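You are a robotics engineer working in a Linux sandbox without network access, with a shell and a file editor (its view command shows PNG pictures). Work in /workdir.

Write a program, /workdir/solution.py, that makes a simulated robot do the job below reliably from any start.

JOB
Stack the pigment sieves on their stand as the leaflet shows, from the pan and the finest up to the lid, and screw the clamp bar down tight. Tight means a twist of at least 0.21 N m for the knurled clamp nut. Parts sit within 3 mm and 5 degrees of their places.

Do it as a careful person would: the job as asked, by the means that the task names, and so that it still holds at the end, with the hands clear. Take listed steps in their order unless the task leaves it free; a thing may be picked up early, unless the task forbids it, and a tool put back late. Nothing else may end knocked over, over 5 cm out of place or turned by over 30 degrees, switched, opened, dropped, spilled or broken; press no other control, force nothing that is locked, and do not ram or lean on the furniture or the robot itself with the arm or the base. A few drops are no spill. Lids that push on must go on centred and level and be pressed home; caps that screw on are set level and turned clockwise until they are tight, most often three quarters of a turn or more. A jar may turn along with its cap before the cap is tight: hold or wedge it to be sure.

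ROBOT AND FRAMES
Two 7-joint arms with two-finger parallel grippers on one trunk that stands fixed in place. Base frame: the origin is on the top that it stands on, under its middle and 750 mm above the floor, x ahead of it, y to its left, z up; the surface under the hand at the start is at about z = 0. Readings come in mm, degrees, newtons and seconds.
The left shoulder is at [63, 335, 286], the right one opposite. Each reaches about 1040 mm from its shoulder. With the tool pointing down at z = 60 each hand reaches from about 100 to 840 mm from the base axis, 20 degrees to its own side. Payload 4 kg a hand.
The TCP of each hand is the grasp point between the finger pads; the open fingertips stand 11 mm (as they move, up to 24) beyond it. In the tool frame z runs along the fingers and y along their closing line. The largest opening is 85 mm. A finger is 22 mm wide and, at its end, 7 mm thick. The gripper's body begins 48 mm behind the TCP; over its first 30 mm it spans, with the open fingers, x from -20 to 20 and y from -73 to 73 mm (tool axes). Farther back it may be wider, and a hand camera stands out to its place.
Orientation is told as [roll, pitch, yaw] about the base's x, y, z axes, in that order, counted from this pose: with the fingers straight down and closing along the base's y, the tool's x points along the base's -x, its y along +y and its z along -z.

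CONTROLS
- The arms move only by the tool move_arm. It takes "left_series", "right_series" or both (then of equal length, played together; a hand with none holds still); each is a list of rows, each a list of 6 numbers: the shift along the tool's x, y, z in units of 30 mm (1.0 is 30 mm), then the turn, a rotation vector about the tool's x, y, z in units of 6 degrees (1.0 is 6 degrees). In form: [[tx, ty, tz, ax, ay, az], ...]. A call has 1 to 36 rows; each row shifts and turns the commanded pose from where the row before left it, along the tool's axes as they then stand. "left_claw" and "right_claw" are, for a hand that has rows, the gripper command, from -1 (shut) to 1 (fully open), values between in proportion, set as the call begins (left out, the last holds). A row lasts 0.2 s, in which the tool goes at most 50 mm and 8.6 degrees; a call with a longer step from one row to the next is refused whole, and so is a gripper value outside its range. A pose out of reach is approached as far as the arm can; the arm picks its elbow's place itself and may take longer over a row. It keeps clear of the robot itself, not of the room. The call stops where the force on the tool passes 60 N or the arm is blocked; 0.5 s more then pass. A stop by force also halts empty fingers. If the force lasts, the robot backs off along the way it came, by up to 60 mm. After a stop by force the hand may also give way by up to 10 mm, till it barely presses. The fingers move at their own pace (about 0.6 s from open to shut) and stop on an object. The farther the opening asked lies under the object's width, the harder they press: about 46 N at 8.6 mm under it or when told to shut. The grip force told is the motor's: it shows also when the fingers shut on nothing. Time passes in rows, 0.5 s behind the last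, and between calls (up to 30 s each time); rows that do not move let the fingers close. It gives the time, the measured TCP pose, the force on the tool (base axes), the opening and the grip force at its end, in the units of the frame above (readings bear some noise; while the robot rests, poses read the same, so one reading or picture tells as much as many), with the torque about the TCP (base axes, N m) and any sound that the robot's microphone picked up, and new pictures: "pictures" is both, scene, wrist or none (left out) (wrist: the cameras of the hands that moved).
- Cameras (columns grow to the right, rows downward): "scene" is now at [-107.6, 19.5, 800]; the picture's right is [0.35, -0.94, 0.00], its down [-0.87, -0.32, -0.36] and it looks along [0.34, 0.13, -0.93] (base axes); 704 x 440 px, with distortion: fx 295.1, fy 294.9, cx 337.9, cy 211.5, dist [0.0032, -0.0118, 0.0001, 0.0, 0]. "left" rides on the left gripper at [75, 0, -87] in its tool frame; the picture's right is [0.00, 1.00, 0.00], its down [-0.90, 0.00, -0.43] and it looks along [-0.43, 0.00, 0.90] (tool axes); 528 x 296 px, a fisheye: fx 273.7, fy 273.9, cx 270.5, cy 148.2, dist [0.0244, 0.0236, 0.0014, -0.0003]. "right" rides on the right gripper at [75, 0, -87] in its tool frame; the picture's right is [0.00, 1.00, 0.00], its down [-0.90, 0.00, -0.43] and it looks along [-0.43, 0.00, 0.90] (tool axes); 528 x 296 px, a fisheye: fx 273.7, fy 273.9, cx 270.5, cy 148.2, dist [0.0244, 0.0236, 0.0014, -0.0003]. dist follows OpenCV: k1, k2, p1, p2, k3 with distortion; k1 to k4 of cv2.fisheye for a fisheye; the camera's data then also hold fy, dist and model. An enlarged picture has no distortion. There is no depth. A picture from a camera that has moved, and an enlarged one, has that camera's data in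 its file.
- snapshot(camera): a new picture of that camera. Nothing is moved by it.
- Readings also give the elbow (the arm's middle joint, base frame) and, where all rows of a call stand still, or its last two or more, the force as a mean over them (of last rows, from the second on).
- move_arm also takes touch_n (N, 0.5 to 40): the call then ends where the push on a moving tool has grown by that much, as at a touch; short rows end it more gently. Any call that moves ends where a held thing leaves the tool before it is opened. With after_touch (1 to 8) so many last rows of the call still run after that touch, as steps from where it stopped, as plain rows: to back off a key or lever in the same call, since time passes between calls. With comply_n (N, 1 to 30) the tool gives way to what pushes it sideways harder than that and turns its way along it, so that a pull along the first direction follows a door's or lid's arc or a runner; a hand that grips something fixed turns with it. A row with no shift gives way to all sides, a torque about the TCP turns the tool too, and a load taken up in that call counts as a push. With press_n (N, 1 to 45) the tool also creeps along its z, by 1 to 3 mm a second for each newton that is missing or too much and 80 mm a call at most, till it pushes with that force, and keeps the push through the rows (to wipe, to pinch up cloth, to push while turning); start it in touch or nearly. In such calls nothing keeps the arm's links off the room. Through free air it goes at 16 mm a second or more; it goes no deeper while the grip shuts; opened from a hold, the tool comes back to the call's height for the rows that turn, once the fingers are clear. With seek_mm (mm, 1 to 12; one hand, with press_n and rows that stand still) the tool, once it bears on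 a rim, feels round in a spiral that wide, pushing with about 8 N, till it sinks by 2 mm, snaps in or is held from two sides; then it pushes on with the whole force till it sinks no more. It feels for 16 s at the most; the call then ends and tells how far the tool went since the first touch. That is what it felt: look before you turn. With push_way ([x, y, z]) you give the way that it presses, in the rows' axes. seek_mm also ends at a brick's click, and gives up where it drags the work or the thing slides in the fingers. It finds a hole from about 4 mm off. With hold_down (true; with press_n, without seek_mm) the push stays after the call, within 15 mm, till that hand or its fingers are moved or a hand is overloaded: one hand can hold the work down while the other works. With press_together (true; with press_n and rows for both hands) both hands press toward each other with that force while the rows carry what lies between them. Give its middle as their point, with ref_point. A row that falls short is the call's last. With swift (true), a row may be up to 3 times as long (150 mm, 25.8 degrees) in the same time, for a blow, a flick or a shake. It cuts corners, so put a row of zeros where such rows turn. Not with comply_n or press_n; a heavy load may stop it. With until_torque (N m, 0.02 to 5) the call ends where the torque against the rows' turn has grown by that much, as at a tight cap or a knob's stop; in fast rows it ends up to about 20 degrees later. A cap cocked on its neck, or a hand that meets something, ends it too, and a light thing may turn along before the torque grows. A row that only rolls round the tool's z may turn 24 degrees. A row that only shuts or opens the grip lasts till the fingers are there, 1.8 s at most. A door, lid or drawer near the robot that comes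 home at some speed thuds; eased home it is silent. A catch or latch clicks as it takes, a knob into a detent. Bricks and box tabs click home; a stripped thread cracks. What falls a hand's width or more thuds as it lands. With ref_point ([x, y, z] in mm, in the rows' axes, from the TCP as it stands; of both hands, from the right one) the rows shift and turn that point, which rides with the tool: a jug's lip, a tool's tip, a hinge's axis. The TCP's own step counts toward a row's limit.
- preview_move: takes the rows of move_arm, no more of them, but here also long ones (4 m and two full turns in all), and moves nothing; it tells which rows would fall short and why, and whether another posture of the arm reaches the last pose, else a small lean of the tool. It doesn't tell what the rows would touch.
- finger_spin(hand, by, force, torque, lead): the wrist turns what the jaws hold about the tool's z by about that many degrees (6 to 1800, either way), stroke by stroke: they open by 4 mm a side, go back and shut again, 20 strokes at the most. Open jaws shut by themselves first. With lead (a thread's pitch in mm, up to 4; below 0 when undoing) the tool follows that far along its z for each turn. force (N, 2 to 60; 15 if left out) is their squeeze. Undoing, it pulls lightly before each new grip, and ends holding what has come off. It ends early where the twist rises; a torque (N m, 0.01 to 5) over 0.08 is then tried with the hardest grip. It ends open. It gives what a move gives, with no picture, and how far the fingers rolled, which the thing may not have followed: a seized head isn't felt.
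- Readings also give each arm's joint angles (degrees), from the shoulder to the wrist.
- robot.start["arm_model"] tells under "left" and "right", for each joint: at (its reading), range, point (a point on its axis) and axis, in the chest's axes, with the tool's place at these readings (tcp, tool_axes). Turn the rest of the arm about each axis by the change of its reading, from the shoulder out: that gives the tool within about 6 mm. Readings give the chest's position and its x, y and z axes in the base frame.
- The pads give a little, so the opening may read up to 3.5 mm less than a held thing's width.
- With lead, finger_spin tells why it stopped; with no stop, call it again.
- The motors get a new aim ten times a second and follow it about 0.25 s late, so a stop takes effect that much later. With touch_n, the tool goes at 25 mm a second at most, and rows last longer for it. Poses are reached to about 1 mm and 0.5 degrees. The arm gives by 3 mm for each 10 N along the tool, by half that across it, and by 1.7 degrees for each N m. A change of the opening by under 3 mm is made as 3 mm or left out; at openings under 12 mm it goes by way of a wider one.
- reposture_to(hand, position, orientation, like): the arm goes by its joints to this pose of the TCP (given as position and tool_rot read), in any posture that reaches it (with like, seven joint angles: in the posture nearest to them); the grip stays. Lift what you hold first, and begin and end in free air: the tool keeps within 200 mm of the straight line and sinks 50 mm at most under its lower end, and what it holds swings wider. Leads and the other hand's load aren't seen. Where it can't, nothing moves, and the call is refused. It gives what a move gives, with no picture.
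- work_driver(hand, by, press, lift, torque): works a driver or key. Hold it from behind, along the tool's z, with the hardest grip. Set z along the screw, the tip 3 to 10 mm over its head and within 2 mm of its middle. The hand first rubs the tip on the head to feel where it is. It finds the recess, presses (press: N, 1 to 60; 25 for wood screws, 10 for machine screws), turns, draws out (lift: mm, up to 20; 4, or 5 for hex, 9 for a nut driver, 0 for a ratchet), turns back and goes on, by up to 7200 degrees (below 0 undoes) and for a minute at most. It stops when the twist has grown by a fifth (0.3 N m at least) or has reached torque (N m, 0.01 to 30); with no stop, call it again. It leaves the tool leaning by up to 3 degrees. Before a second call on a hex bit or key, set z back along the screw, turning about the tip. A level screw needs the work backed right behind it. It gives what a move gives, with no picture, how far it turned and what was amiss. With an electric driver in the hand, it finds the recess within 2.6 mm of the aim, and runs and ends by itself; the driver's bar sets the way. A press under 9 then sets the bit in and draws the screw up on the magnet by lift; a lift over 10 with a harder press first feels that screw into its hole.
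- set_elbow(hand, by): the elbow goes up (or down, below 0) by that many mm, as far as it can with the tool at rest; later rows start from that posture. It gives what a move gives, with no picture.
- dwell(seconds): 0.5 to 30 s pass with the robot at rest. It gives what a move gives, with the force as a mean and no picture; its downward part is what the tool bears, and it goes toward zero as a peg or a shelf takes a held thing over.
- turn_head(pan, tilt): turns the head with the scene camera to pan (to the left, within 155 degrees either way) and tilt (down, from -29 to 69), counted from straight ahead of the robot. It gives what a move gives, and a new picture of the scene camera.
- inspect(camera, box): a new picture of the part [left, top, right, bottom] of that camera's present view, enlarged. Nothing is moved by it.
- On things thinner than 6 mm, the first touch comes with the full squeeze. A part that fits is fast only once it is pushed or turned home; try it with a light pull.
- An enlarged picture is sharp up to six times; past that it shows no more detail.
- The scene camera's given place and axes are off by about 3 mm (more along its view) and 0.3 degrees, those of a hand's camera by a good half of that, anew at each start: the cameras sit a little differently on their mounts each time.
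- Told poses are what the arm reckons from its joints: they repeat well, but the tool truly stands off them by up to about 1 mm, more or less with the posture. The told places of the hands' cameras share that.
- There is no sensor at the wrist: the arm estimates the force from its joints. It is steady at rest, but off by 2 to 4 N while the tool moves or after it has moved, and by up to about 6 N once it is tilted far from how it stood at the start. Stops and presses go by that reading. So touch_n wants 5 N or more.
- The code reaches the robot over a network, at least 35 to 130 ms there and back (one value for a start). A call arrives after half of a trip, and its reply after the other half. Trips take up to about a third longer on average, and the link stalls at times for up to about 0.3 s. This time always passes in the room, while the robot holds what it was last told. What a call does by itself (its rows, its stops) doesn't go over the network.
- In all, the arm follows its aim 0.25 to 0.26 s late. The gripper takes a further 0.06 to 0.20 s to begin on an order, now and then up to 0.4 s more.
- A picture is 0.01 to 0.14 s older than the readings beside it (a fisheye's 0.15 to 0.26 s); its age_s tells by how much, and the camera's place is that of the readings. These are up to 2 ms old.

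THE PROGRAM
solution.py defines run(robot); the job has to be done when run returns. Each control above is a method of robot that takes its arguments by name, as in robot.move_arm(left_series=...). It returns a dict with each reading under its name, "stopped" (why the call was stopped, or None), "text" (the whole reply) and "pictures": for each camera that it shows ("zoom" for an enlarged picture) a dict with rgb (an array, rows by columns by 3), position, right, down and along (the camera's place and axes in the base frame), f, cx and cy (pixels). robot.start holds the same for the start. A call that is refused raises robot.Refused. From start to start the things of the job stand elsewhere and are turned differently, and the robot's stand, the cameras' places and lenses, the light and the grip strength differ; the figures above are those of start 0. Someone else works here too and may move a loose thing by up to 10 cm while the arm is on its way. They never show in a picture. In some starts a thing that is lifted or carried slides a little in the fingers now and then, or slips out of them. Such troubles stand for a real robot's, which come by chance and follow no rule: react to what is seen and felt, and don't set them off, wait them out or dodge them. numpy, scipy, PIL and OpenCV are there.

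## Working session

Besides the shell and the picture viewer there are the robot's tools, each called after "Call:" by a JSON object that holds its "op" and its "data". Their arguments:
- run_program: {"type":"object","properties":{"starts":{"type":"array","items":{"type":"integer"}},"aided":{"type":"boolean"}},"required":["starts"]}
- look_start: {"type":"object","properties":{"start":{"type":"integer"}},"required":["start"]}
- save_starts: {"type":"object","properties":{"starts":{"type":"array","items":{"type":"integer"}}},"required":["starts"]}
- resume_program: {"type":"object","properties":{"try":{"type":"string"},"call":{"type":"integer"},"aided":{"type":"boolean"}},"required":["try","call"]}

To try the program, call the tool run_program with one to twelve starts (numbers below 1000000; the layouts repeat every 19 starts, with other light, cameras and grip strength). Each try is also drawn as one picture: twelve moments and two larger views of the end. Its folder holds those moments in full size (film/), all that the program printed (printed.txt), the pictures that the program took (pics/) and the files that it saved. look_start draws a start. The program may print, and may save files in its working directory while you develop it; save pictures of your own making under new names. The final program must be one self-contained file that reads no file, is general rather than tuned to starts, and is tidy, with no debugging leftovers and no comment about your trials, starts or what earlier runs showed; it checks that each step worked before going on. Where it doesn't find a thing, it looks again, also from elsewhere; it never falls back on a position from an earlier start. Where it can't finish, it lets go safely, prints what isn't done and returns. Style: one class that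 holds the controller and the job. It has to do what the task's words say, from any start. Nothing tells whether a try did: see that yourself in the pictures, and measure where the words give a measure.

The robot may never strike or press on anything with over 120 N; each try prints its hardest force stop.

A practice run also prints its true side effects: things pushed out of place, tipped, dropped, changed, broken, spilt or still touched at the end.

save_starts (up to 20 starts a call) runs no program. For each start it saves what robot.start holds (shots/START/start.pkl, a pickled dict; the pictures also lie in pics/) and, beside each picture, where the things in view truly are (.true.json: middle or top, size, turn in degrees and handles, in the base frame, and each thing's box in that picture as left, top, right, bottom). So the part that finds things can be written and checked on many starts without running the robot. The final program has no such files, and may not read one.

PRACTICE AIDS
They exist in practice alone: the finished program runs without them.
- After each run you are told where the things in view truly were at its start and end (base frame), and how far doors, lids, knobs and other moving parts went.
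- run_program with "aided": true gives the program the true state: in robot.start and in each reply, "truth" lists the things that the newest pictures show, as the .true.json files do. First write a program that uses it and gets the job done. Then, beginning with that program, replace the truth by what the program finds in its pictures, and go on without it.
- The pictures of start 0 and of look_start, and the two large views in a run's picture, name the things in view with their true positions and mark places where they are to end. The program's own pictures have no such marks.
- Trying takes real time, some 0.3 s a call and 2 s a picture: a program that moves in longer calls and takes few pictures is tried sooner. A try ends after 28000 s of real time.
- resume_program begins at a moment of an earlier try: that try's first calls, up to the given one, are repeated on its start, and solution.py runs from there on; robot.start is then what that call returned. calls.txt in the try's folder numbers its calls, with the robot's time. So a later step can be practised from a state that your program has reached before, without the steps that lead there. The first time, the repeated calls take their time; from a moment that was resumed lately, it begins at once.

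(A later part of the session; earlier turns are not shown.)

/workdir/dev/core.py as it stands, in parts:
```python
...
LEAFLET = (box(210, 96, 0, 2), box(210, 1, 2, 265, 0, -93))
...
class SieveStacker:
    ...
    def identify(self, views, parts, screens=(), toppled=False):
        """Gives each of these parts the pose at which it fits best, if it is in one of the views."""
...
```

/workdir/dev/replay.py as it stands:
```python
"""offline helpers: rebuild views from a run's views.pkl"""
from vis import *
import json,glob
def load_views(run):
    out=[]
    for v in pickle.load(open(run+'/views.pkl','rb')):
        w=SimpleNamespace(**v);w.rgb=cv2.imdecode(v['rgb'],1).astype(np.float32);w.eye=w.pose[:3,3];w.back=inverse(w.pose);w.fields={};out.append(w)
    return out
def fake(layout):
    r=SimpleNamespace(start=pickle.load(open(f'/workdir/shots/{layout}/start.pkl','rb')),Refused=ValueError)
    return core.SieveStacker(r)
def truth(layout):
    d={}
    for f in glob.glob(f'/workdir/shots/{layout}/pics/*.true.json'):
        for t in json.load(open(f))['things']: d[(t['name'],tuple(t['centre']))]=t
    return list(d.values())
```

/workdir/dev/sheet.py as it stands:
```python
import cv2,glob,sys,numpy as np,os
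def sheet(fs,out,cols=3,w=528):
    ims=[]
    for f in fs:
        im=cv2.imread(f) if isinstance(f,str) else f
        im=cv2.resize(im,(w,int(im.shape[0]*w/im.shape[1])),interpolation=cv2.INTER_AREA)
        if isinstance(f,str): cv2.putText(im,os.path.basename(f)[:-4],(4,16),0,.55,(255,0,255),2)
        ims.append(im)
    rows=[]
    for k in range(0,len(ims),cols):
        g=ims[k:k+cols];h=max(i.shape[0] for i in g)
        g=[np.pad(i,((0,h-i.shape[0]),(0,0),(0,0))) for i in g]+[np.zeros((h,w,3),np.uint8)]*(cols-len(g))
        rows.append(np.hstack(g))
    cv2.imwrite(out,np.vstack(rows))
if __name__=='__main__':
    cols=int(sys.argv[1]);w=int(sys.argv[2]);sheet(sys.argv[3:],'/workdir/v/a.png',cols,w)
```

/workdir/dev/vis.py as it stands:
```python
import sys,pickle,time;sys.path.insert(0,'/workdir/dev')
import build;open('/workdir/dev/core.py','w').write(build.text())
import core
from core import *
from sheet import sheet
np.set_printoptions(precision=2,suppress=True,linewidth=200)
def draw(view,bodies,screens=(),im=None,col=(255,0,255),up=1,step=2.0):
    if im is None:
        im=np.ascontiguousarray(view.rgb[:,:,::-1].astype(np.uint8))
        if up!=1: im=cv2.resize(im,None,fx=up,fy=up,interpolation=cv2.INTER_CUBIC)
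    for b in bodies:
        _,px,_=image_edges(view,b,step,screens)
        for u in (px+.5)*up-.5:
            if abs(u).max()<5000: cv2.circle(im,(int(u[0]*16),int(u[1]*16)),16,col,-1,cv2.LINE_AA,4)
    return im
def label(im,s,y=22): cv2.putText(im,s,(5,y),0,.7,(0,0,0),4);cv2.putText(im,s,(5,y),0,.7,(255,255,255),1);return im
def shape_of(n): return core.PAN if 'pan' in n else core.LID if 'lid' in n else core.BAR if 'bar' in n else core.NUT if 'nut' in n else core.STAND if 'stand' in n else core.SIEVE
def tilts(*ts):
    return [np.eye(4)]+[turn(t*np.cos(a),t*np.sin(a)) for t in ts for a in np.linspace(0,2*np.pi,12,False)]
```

```bash
cd /workdir && for s in 39 41 42 46; do echo == $s; grep "finger_spin\|screw_down" runs/016_start$s/trace.txt | sed 's/the twist at the wrist rose to the torque asked for/T/g' | cut -c1-230 | tail -n 15 | grep -v "rolled: [789]..\.0"; done; sed -n '/> place first/,/> screw/p' runs/016_start44/trace.txt | cut -c1-260 | tail -14
```

```text
== 39
 596.3   finger_spin T ['fingers rolled: 0.0', 'strokes: 2', 'stopped: T']
 608.9   fit#70 screw_down 0.11 [ 330.6 -111.3  204.3] tilt 0.0
 633.6  > screw_down second clamp nut
 705.1   fit#76 screw_down 0.63 [331.    9.6 207.4] tilt 0.2
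 769.4   fit#77 screw_down 0.62 [330.5   9.8 204.7] tilt 0.2
 771.7   finger_spin T ['fingers rolled: 511.0', 'strokes: 5', 'stopped: T']
 827.8   fit#78 screw_down 0.14 [330.6   9.2 203.8] tilt 0.1
 830.1   finger_spin T ['fingers rolled: 1.0', 'strokes: 2', 'stopped: T']
 842.9   fit#79 screw_down 0.14 [330.3   9.5 203.8] tilt 0.0
 845.1   finger_spin T ['fingers rolled: 56.0', 'strokes: 4', 'stopped: T']
 877.5   fit#80 screw_down 0.62 [330.3   9.7 203.1] tilt 0.1
 879.8   finger_spin T ['fingers rolled: 361.0', 'strokes: 6', 'stopped: T']
 933.3   fit#81 screw_down 0.64 [330.4   9.7 202.9] tilt 0.1
== 41
 680.9  > screw_down second clamp nut
 747.2   fit#81 screw_down 0.17 [329.5 209.9 207.9] tilt 0.1
 822.4   fit#82 screw_down 0.13 [329.4 209.8 204. ] tilt 0.1
 824.7   finger_spin the jaws are shut, and hold nothing ['fingers rolled: 0.0', 'strokes: 0', 'stopped: the jaws are shut, and hold nothing']
 828.2   fit#83 screw_down 0.12 [329.4 209.8 204.7] tilt 0.1
 830.5   finger_spin the jaws are shut, and hold nothing ['fingers rolled: 0.0', 'strokes: 0', 'stopped: the jaws are shut, and hold nothing']
 834.4   fit#84 screw_down 0.12 [329.6 209.5 204.8] tilt 0.1
 836.7   finger_spin the grip shut on nothing ['fingers rolled: 180.0', 'strokes: 2', 'stopped: the grip shut on nothing']
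 869.1   fit#85 screw_down 0.62 [329.6 209.5 203.2] tilt 0.2
 871.6   finger_spin T ['fingers rolled: 192.0', 'strokes: 4', 'stopped: T']
 899.1   fit#86 screw_down 0.63 [329.3 209.5 202.2] tilt 0.2
 901.4   finger_spin T ['fingers rolled: 174.0', 'strokes: 5', 'stopped: T']
 939.3   fit#87 screw_down 0.65 [329.4 209.7 202.2] tilt 0.2
== 42
 666.5  > screw_down second clamp nut
 733.3   fit#80 screw_down 0.65 [329.5 110.1 208. ] tilt 0.1
 808.6   fit#81 screw_down 0.64 [329.6 110.4 204.5] tilt 0.2
 810.9   finger_spin T ['fingers rolled: 322.0', 'strokes: 4', 'stopped: T']
 851.4   fit#82 screw_down 0.13 [329.6 110.  203.4] tilt 0.1
 853.8   finger_spin T ['fingers rolled: 1.0', 'strokes: 2', 'stopped: T']
 866.4   fit#83 screw_down 0.15 [329.4 109.5 204.3] tilt 0.1
 868.8   finger_spin T ['fingers rolled: 22.0', 'strokes: 2', 'stopped: T']
 882.9   fit#84 screw_down 0.15 [329.3 110.1 203.7] tilt 0.1
 885.2   finger_spin T ['fingers rolled: 22.0', 'strokes: 2', 'stopped: T']
 908.5   fit#85 screw_down 0.65 [329.7 110.2 202.9] tilt 0.1
 911.0   finger_spin T ['fingers rolled: 191.0', 'strokes: 5', 'stopped: T']
 949.6   fit#86 screw_down 0.66 [329.2 110.3 202.6] tilt 0.1
== 46
 605.6   finger_spin T ['fingers rolled: 30.0', 'strokes: 2', 'stopped: T']
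 620.7   fit#66 screw_down 0.22 [328.9  89.4 204.5] tilt 0.2
 623.0   finger_spin T ['fingers rolled: 1.0', 'strokes: 2', 'stopped: T']
 635.6   fit#67 screw_down 0.36 [328.6  89.9 203. ] tilt 0.2
 637.9   finger_spin T ['fingers rolled: 21.0', 'strokes: 2', 'stopped: T']
 651.5   fit#68 screw_down 0.19 [328.8  89.9 203.3] tilt 0.1
 677.2  > screw_down second clamp nut
 743.0   fit#74 screw_down 0.48 [328.7 209.5 208. ] tilt 0.2
 818.4   fit#75 screw_down 0.53 [328.3 209.5 205. ] tilt 0.4
 820.7   finger_spin T ['fingers rolled: 373.0', 'strokes: 5', 'stopped: T']
 870.6   fit#76 screw_down 0.65 [328.  208.8 202.7] tilt 0.1
 872.9   finger_spin T ['fingers rolled: 1.0', 'strokes: 2', 'stopped: T']
 885.6   fit#77 screw_down 0.62 [328.1 208.9 202.3] tilt 0.1
 367.0     send stopped: stopped in row 7 (left hand): the force on the tool changed by as much as was asked; the commanded pose now lies on the row's line, as far along as the tool got F [-0.9, 0.7, 1.5] (0.0s)
 367.0    feel left [ 0.6 -0.1  9.9] l [521.  -60.7 237.4] lean 1 tw -1 gap 27.9 (0.0s)
 368.2     fit#56 check_hold 0.64 [521.1 -60.1 231.2] tilt 0.5
 368.2    check_hold held [-1.5 -0.6 22.5] pitch -0.6 meas True (0.1s)
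 368.2     fit#56 measure_seat 0.62 [520.1  -0.2   2.4] tilt 0.3
 368.2    measure_seat [ 2.2 -0.7] (0.2s)
 372.6     send stopped: stopped in row 7 (left hand): the force on the tool changed by as much as was asked; the commanded pose now lies on the row's line, as far along as the tool got F [-1.9, 1.6, 0.6] (0.0s)
 372.6    feel left [ 0.3  0.1 10.1] l [522.  -61.4 237.6] lean 1 tw -1 gap 27.9 (0.0s)
 375.5    send stopped: stopped in row 3 (left hand): it sank and bears again, or is held from two sides; the commanded pose is now the measured one F [-1.3, 1.8, 2.5] (0.0s)
 377.9     fit#57 check_seat 0.69 [520.4 -59.3 209.8] tilt 0.3
 377.9      fit#57 measure_seat 0.60 [520.2   0.1   1.1] tilt 0.2
 377.9     measure_seat [ 1.9 -0.4] (0.2s)
 377.9    check_seat True [ 0.3 -0.8 -0.2] tilt 0.3 (0.4s)
 377.9  > screw_down first clamp nut
```

```bash
cd /workdir && sed -n '/> place pan/,/> insert/p;/> place yellow/,/> insert/p' runs/016_start47/trace.txt | cut -c1-130; sed -n '/> place green/,/> insert/p' runs/016_start45/trace.txt | cut -c1-130;  grep -h identify runs/016_start{41,42,46,47}/trace.txt | cut -c1-330
```

```text
  69.7  > place pan
  69.7   > pick pan
  73.2    travel r [ 377.5 -419.4  390.2] lean 0 tw 15 gap 85.3 (0.0s)
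  76.4    travel l [396.5 102.6 148.4] lean 2 tw -2 gap 70.5 (0.0s)
  76.4    fit#8 sight 0.70 [399.3 105.3  27.3] tilt 0.4
  78.3    fit#9 sight 0.00 [400.8 111.3  27.3] tilt 0.4
  78.3   > pick pan
  79.8    travel l [398.2 104.9 149.7] lean 1 tw 1 gap 70.5 (0.0s)
  79.8    fit#10 sight 0.00 [382.8  84.3  27.3] tilt 0.4
  80.8    identify pan [476, 152, 28, 6] (1.3s)
  80.8   > pick pan
  83.8    travel l [477.4 165.8 148.7] lean 6 tw -19 gap 70.5 (0.0s)
  83.8    fit#11 sight 0.73 [475.7 152.8  26.9] tilt 0.1
  85.7    fit#12 sight 0.73 [475.8 152.8  27. ] tilt 0.2
  90.3    feel left [ 0.   0.2 -0.3] l [475.8 152.9  49.3] lean 0 tw -22 gap 70.5 (0.0s)
  93.5     fit#13 check_hold 0.68 [475.5 153.1  86.6] tilt 0.3
  93.5    check_hold held [-0.2  0.6 22.7] pitch -0.2 meas True (0.2s)
  93.5   > insert pan
 187.8  > place yellow 90 um sieve
 187.8   > pick yellow 90 um sieve
 193.1    travel l [380.3 419.9 390. ] lean 0 tw -15 gap 64.5 (0.2s)
 195.9    travel r [ 441.7 -128.9  144.1] lean 0 tw -5 gap 70.5 (0.0s)
 195.9    fit#30 sight 0.81 [ 444.  -129.2   25.4] tilt 0.5
 195.9   > pick yellow 90 um sieve
 198.3    travel r [ 445.9 -129.5  147.5] lean 0 tw -27 gap 70.5 (0.0s)
 198.3    fit#31 sight 0.85 [ 444.1 -129.4   25.5] tilt 0.7
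 200.3    fit#32 sight 0.83 [ 444.1 -129.2   24.9] tilt 0.5
 200.3   > pick yellow 90 um sieve
 203.8    travel r [ 445.1 -128.6  146.7] lean 1 tw -4 gap 70.5 (0.0s)
 203.8    fit#33 sight 0.83 [ 444.  -129.2   25.3] tilt 0.6
 203.8   > pick yellow 90 um sieve
 206.2    travel r [ 445.2 -129.1  147. ] lean 1 tw -28 gap 70.5 (0.0s)
 206.2    fit#34 sight 0.84 [ 443.9 -129.2   25. ] tilt 0.8
 208.0    fit#35 sight 0.82 [ 443.6 -128.4   25. ] tilt 0.6
 208.0   > pick yellow 90 um sieve
 211.2    travel r [ 444.7 -128.4  146.5] lean 1 tw -5 gap 70.5 (0.0s)
 211.2    fit#36 sight 0.82 [ 444.1 -128.9   25.7] tilt 0.7
 213.2    fit#37 sight 0.83 [ 444.2 -129.1   24.8] tilt 0.6
 213.2   > pick yellow 90 um sieve
 219.0    travel r [ 444.8 -128.6  146.2] lean 1 tw 59 gap 70.5 (0.1s)
 219.0    fit#38 sight 0.79 [ 444.  -129.1   25.6] tilt 0.7
 220.9    fit#39 sight 0.75 [ 444.  -129.2   25.1] tilt 0.5
 225.6    feel left [-0.4  0.3 -0. ] r [ 443.6 -128.6   46.6] lean 1 tw 62 gap 70.5 (0.0s)
 228.8     fit#40 check_hold 0.76 [ 443.5 -129.3   85.7] tilt 1.0
 228.8    check_hold held [ 0.1  0.  21.7] pitch -0.8 meas True (0.2s)
 228.8   > insert yellow 90 um sieve
 158.9  > place green 63 um sieve
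 158.9   > pick green 63 um sieve
 163.8    travel l [379.7 420.8 390.4] lean 0 tw -15 gap 64.0 (0.2s)
 167.3    travel r [ 320.4 -269.3  135.2] lean 27 tw -73 gap 70.3 (0.0s)
 167.3    fit#22 sight 0.79 [ 319.9 -217.3   23.8] tilt 27.3
 167.3   > pick green 63 um sieve
 173.2    travel r [ 331.  -255.5  141. ] lean 18 tw 63 gap 69.9 (0.0s)
 173.2    fit#23 sight 0.80 [ 320.4 -216.7   24. ] tilt 26.7
 173.2   > pick green 63 um sieve
 178.8    travel r [ 321.7 -271.4  132.6] lean 27 tw -73 gap 69.9 (0.0s)
 178.8    fit#24 sight 0.79 [ 319.8 -217.1   23.8] tilt 27.4
 178.8   > pick green 63 um sieve
 184.6    travel r [ 331.  -254.9  140.2] lean 18 tw 63 gap 69.9 (0.0s)
 184.6    fit#25 sight 0.79 [ 320.6 -217.2   24. ] tilt 26.5
 186.6    fit#26 sight 0.80 [ 320.  -217.2   23.6] tilt 26.7
 191.1    feel left [-0.1  0.3  0.3] r [ 320.  -226.8   43.3] lean 27 tw 68 gap 69.9 (0.0s)
 194.3     fit#27 check_hold 0.77 [ 320.2 -217.1   84. ] tilt 26.8
 194.3    check_hold held [ 0.3  0.2 22. ] pitch 0.1 meas True (0.2s)
 194.3   > insert green 63 um sieve
  24.0  identify pan [361, 10, 27, 6]; blue 4 None; green  [323, -118, 24, 1]; yellow [446, 252, 23, 1]; orange [211, -29, 26, 2]; red 18 [364, 505, 24, 1]; lid [181, 311, 18, 19]; clamp  [184, 119, 18, 13]; first  [183, -98, 15, 20]; second [418, -221, 13, 2] (21.1s)
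 111.0    identify blue 4 [230, 475, 24, 2]; green  [323, -118, 24, 1]; yellow [445, 252, 23, 1]; orange [210, -29, 27, 2]; red 18 [364, 505, 24, 1]; lid [180, 307, 23, 23]; clamp  [184, 119, 18, 12]; first  [183, -98, 15, 21]; second [416, -219, 15, 6] (15.4s)
  22.9  identify pan [354, -85, 26, 1]; blue 4 [182, 299, 29, 20]; green  [296, -189, 23, 1]; yellow [455, 50, 24, 1]; orange [291, -303, 23, 1]; red 18 [299, 210, 23, 1]; lid None; clamp  [183, -5, 16, 15]; first  [380, -180, 18, 2]; second [206, -273, 18, 1] (23.5s)
 298.9    identify lid [186, 212, 18, 21]; clamp  [183, -5, 15, 15]; first  [380, -180, 18, 3]; second [206, -273, 18, 1] (11.9s)
  23.6  identify pan [439, -44, 26, 2]; blue 4 None; green  [226, -168, 24, 2]; yellow [436, 258, 23, 0]; orange [462, -216, 25, 25]; red 18 [343, 434, 24, 2]; lid [193, 234, 22, 2]; clamp  [186, 54, 15, 11]; first  [394, -124, 18, 2]; second [335, -190, 18, 2] (17.9s)
 103.5    identify blue 4 None; green  [226, -168, 23, 1]; yellow [436, 258, 23, 0]; orange [462, -217, 24, 24]; red 18 [343, 434, 23, 1]; lid [193, 234, 22, 2]; clamp  [185, 54, 15, 5]; first  [335, -190, 18, 2]; second [394, -124, 18, 2] (13.4s)
 119.3    identify blue 4 [184, 444, 21, 21] (0.3s)
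  23.8  identify pan [403, 103, 26, 2]; blue 4 [616, -307, 23, 1]; green  [666, 299, 26, 23]; yellow [450, -131, 23, 0]; orange [659, 93, 31, 26]; red 18 [525, -297, 23, 1]; lid [624, -204, 21, 1]; clamp  [650, -43, 21, 5]; first  [634, 175, 18, 1]; second [343, 266, 17, 91] (17.9s)
  80.8    identify pan [476, 152, 28, 6] (1.3s)
```

```bash
cd /workdir && python3 dev/sheet.py 4 400 runs/016_start41/fit/08{1,2,5}.jpg runs/016_start39/fit/078.jpg runs/016_start46/fit/066.jpg runs/016_start44/fit/05{5,6}.jpg runs/016_start43/fit/024.jpg; tail -3 runs/016_start47/trace.txt | cut -c1-100
```

```text
 614.8  > finish
 618.5   travel l [380.4 421.  389.5] lean 0 tw -15 gap 38.3 (0.0s)
 618.5  real 1026 s cpu 58 s
```

View /workdir/v/a.png

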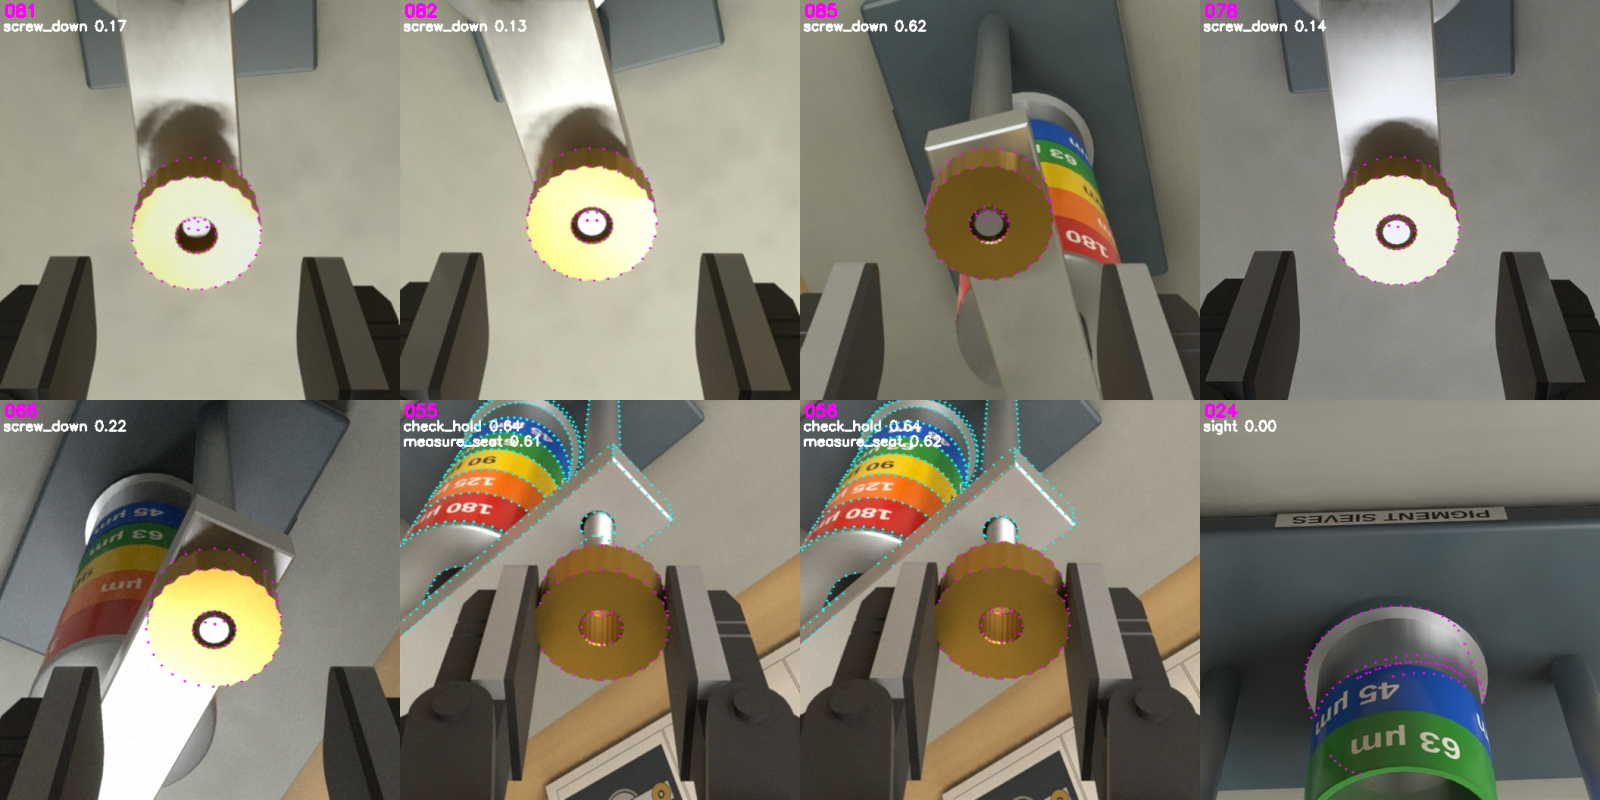

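```bash
cd /workdir/dev && export OMP_NUM_THREADS=1 OPENBLAS_NUM_THREADS=1 && python3 - <<'E'
from replay import *
V=load_views('/workdir/runs/016_start47');j=fake(9)
v=V[2];j.stand,j.board,j.leaflet=v.stand,v.board,v.leaflet
j.identify(V[1:3],j.parts[-2:])
for p in j.parts[-2:]: print(p.pose)
im=draw(v,[(p.shape,p.pose) for p in j.parts[-2:]]+[(LEAFLET,j.leaflet)],up=2)
cv2.imwrite('/workdir/v/a.png',im[300:,:900])
print(j.leaflet)
E
```

```text
[[  1.    -0.     0.   634.46]
 [  0.     1.     0.02 174.84]
 [ -0.    -0.02   1.    18.14]
 [  0.     0.     0.     1.  ]]
[[  0.09  -0.02  -1.   343.43]
 [ -1.    -0.    -0.09 266.26]
 [ -0.     1.    -0.03  17.04]
 [  0.     0.     0.     1.  ]]
[[  0.    -1.    -0.58 202.89]
 [  1.     0.     0.    37.55]
 [ -0.    -0.     1.     0.9 ]
 [  0.     0.     0.     1.  ]]
```

View /workdir/v/a.png

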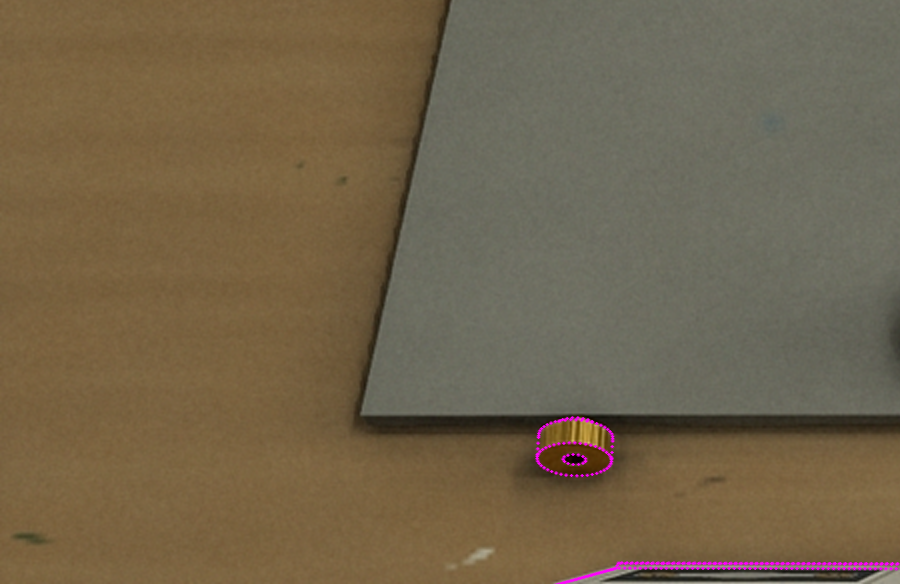

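```bash
cd /workdir && grep -n finger_spin runs/016_start44/calls.txt | cut -c1-150 | head -5; sed -n '/finger_spin/{=;}' runs/016_start44/calls.txt | head -1; tail -3 runs/016_start44/calls.txt | cut -c1-200; cat > solution.py <<'E'
import numpy as np
def run(robot):
    Z=[[0.]*6]
    def yaw():
        r=robot.snapshot(camera='left')
        t=[t for t in r['truth'] if 'nut' in t['name'] and t['centre'][2]>150]
        return [(x['yaw'],x['centre'][2]) for x in t]
    def show(tag,r): print(tag,'tz',r['left_ft_torque'][2],'F',r['left_wrist_force'],'yaw',r['left_tool_rot'][2],'gap',r['left_finger_gap'],r['left_gripper_force'],'z',r['left_position'][2],(r['stopped'] or '')[:40])
    print(yaw())
    r=robot.finger_spin(hand='left',by=1080,force=20,torque=0.3,lead=1.25);show('spin',r);print(r['text'][-120:],yaw())
    r=robot.move_arm(left_series=Z*2,left_claw=-1);r=robot.dwell(seconds=1);show('grip',r);print(yaw())
    for k in range(14):
        r=robot.move_arm(left_series=[[0,0,0,0,0,.7/6]]+Z*3);show('cw',r)
    print(yaw())
    r=robot.move_arm(left_series=Z*2,left_claw=0);r=robot.dwell(seconds=1);show('open',r);print(yaw())
    r=robot.move_arm(left_series=Z*2,left_claw=-1);r=robot.dwell(seconds=1);show('grip',r)
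    for k in range(14):
        r=robot.move_arm(left_series=[[0,0,0,0,0,-(.7 if k<7 else 5)/6]]+Z*3);show('ccw',r)
        if k>5: print(yaw())
E
```

```text
275:275 443.7 s finger_spin
280:280 519.1 s finger_spin
285:285 571.1 s finger_spin
290:290 586.3 s finger_spin
318:318 680.8 s finger_spin
275
335 827.0 s inspect
336 827.2 s preview_move
337 830.3 s move_arm
```

Call:
{"op": "resume_program", "data": {"try": "runs/016_start44", "call": 284, "aided": true}}

```text
start 44: the program ran to its end; ended at 620 s after 48 calls; force stops 0; side effects: sifter nut1 is still touched; picture: runs/017_start44/film.png
truly, at the start (base frame, mm): steel pan middle [400.0, 67.0, 27.0], turned 129.0 degrees; blue test sieve middle [612.0, -257.0, 25.0], turned -119.0 degrees; green test sieve middle [634.0, 285.0, 25.0], turned -21.0 degrees; yellow test sieve middle [392.0, -116.0, 25.0], turned 67.0 degrees; orange test sieve middle [644.0, 14.0, 25.0], turned -61.0 degrees; red test sieve middle [426.0, -233.0, 25.0], turned -180.0 degrees; sieve lid middle [411.0, -333.0, 22.0], turned 58.0 degrees; clamp bar middle [670.0, 151.0, 13.0], turned -70.0 degrees; knurled clamp nut middle [526.0, 183.0, 18.0], turned -14.0 degrees; knurled clamp nut middle [440.0, 253.0, 18.0], turned 37.0 degrees; sieve stand middle [520.0, 0.0, 110.0], turned 90.0 degrees; pigment sieves leaflet middle [203.0, -15.0, 133.0], turned 87.0 degrees; pigment sieves work board middle [505.0, 0.0, 5.0], turned 90.0 degrees
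truly, at the end (base frame, mm): steel pan middle [520.0, 0.0, 41.0], turned 114.0 degrees; blue test sieve middle [519.0, -1.0, 65.0], turned -85.0 degrees; green test sieve middle [519.0, -1.0, 86.0], turned -53.0 degrees; yellow test sieve middle [520.0, 0.0, 108.0], turned 76.0 degrees; orange test sieve middle [520.0, 0.0, 130.0], turned -50.0 degrees; red test sieve middle [520.0, 0.0, 152.0], turned -176.0 degrees; sieve lid middle [520.0, 0.0, 171.0], turned 63.0 degrees; clamp bar middle [521.0, -1.0, 190.0], turned -90.0 degrees; knurled clamp nut middle [520.0, -60.0, 203.0], turned -16.0 degrees; knurled clamp nut middle [440.0, 253.0, 18.0], turned 37.0 degrees; sieve stand middle [520.0, 0.0, 110.0], turned 90.0 degrees; pigment sieves work board middle [505.0, 0.0, 5.0], turned 90.0 degrees; pigment sieves leaflet middle [203.0, -15.0, 133.0], turned 87.0 degrees
truly, parts that move: wet room sliding door slides from 0 (shut) to 1060 (open) mm: 1060 at the start, 1060 to 1060 on the way, 1060 at the end
[(-18.0, 204.0)]
spin tz -0.05 F [-1.1, 2.1, 1.4] yaw 121.7 gap 41.1 0.0 z 226.2 the twist at the wrist rose to the torqu
ad pan, tilt: [-0.1, 59.9]
fingers rolled: 373.0
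strokes: 5
stopped: the twist at the wrist rose to the torque asked for [(-44.0, 203.0)]
grip tz -0.07 F [-1.1, 1.7, 1.3] yaw 121.7 gap 27.3 42.1 z 226.2 
[(-44.0, 203.0)]
cw tz 0.16 F [-1.5, 1.8, 1.6] yaw 121.5 gap 27.3 41.4 z 226.2 
cw tz 0.2 F [-1.3, 1.3, 1.4] yaw 120.8 gap 26.8 41.7 z 226.2 
cw tz 0.23 F [-1.6, 1.4, 1.2] yaw 120.1 gap 27.3 41.6 z 226.2 
cw tz 0.21 F [-2.0, 1.5, 1.4] yaw 119.5 gap 27.3 42.0 z 226.2 
cw tz 0.35 F [-1.0, 1.7, 1.2] yaw 118.8 gap 27.3 41.5 z 226.2 
cw tz 0.33 F [-1.6, 2.2, 2.4] yaw 118.2 gap 27.3 42.3 z 226.2 
cw tz 0.33 F [-1.2, 2.2, 1.6] yaw 117.6 gap 27.3 42.3 z 226.2 
cw tz 0.41 F [-1.8, 2.9, 2.1] yaw 116.5 gap 27.3 41.8 z 226.2 
cw tz 0.36 F [-1.5, 3.1, 1.9] yaw 116.1 gap 27.3 41.7 z 226.2 
cw tz 0.41 F [-1.5, 2.8, 1.6] yaw 115.5 gap 27.3 42.5 z 226.2 
cw tz 0.46 F [-1.6, 2.5, 1.9] yaw 114.7 gap 27.3 42.2 z 226.2 
cw tz 0.41 F [-1.4, 2.3, 1.6] yaw 114.1 gap 27.3 41.5 z 226.2 
cw tz 0.42 F [-1.7, 2.5, 1.9] yaw 113.2 gap 27.5 42.2 z 226.2 
cw tz 0.46 F [-2.2, 2.4, 2.2] yaw 112.7 gap 27.5 41.8 z 226.2 
[(-48.0, 203.0)]
open tz 0.02 F [-1.4, 1.9, 1.5] yaw 111.7 gap 42.5 0.0 z 226.2 
[(-48.0, 203.0)]
grip tz 0.12 F [-1.3, 1.8, 1.8] yaw 111.8 gap 27.5 41.3 z 226.2 
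ccw tz 0.04 F [-1.5, 2.1, 2.0] yaw 112.3 gap 27.5 41.8 z 226.2 
ccw tz 0.03 F [-1.4, 1.8, 1.7] yaw 113.1 gap 27.3 42.3 z 226.2 
ccw tz -0.03 F [-1.3, 0.9, 1.7] yaw 113.7 gap 27.3 41.7 z 226.2 
ccw tz -0.15 F [-1.7, 1.4, 1.1] yaw 114.6 gap 27.3 41.8 z 226.2 
ccw tz -0.09 F [-1.4, 1.2, 1.4] yaw 114.9 gap 27.3 41.2 z 226.2 
ccw tz -0.21 F [-2.0, 1.8, 2.3] yaw 115.7 gap 27.3 41.9 z 226.2 
ccw tz -0.21 F [-2.5, 2.1, 3.1] yaw 116.5 gap 27.3 41.4 z 226.2 
[(-47.0, 203.0)]
ccw tz -0.38 F [-2.6, 2.2, 1.8] yaw 121.3 gap 27.3 42.0 z 226.2 
[(-46.0, 203.0)]
ccw tz -0.3 F [-1.8, 2.2, 1.5] yaw 126.4 gap 27.3 41.3 z 226.2 
[(-41.0, 203.0)]
ccw tz -0.35 F [-1.8, 1.6, 1.3] yaw 131.6 gap 27.3 42.3 z 226.2 
[(-36.0, 203.0)]
ccw tz -0.17 F [-1.7, 0.5, 2.7] yaw 136.5 gap 27.3 41.9 z 226.2 
[(-31.0, 203.0)]
ccw tz -0.11 F [-2.2, 0.1, 1.5] yaw 141.6 gap 27.3 41.8 z 226.2 
[(-26.0, 203.0)]
ccw tz -0.09 F [-2.2, 0.9, -0.3] yaw 146.7 gap 27.3 41.5 z 226.2 
[(-21.0, 203.0)]
ccw tz -0.02 F [-0.6, 1.1, 1.7] yaw 151.8 gap 27.3 41.6 z 226.2 
[(-16.0, 203.0)]
```

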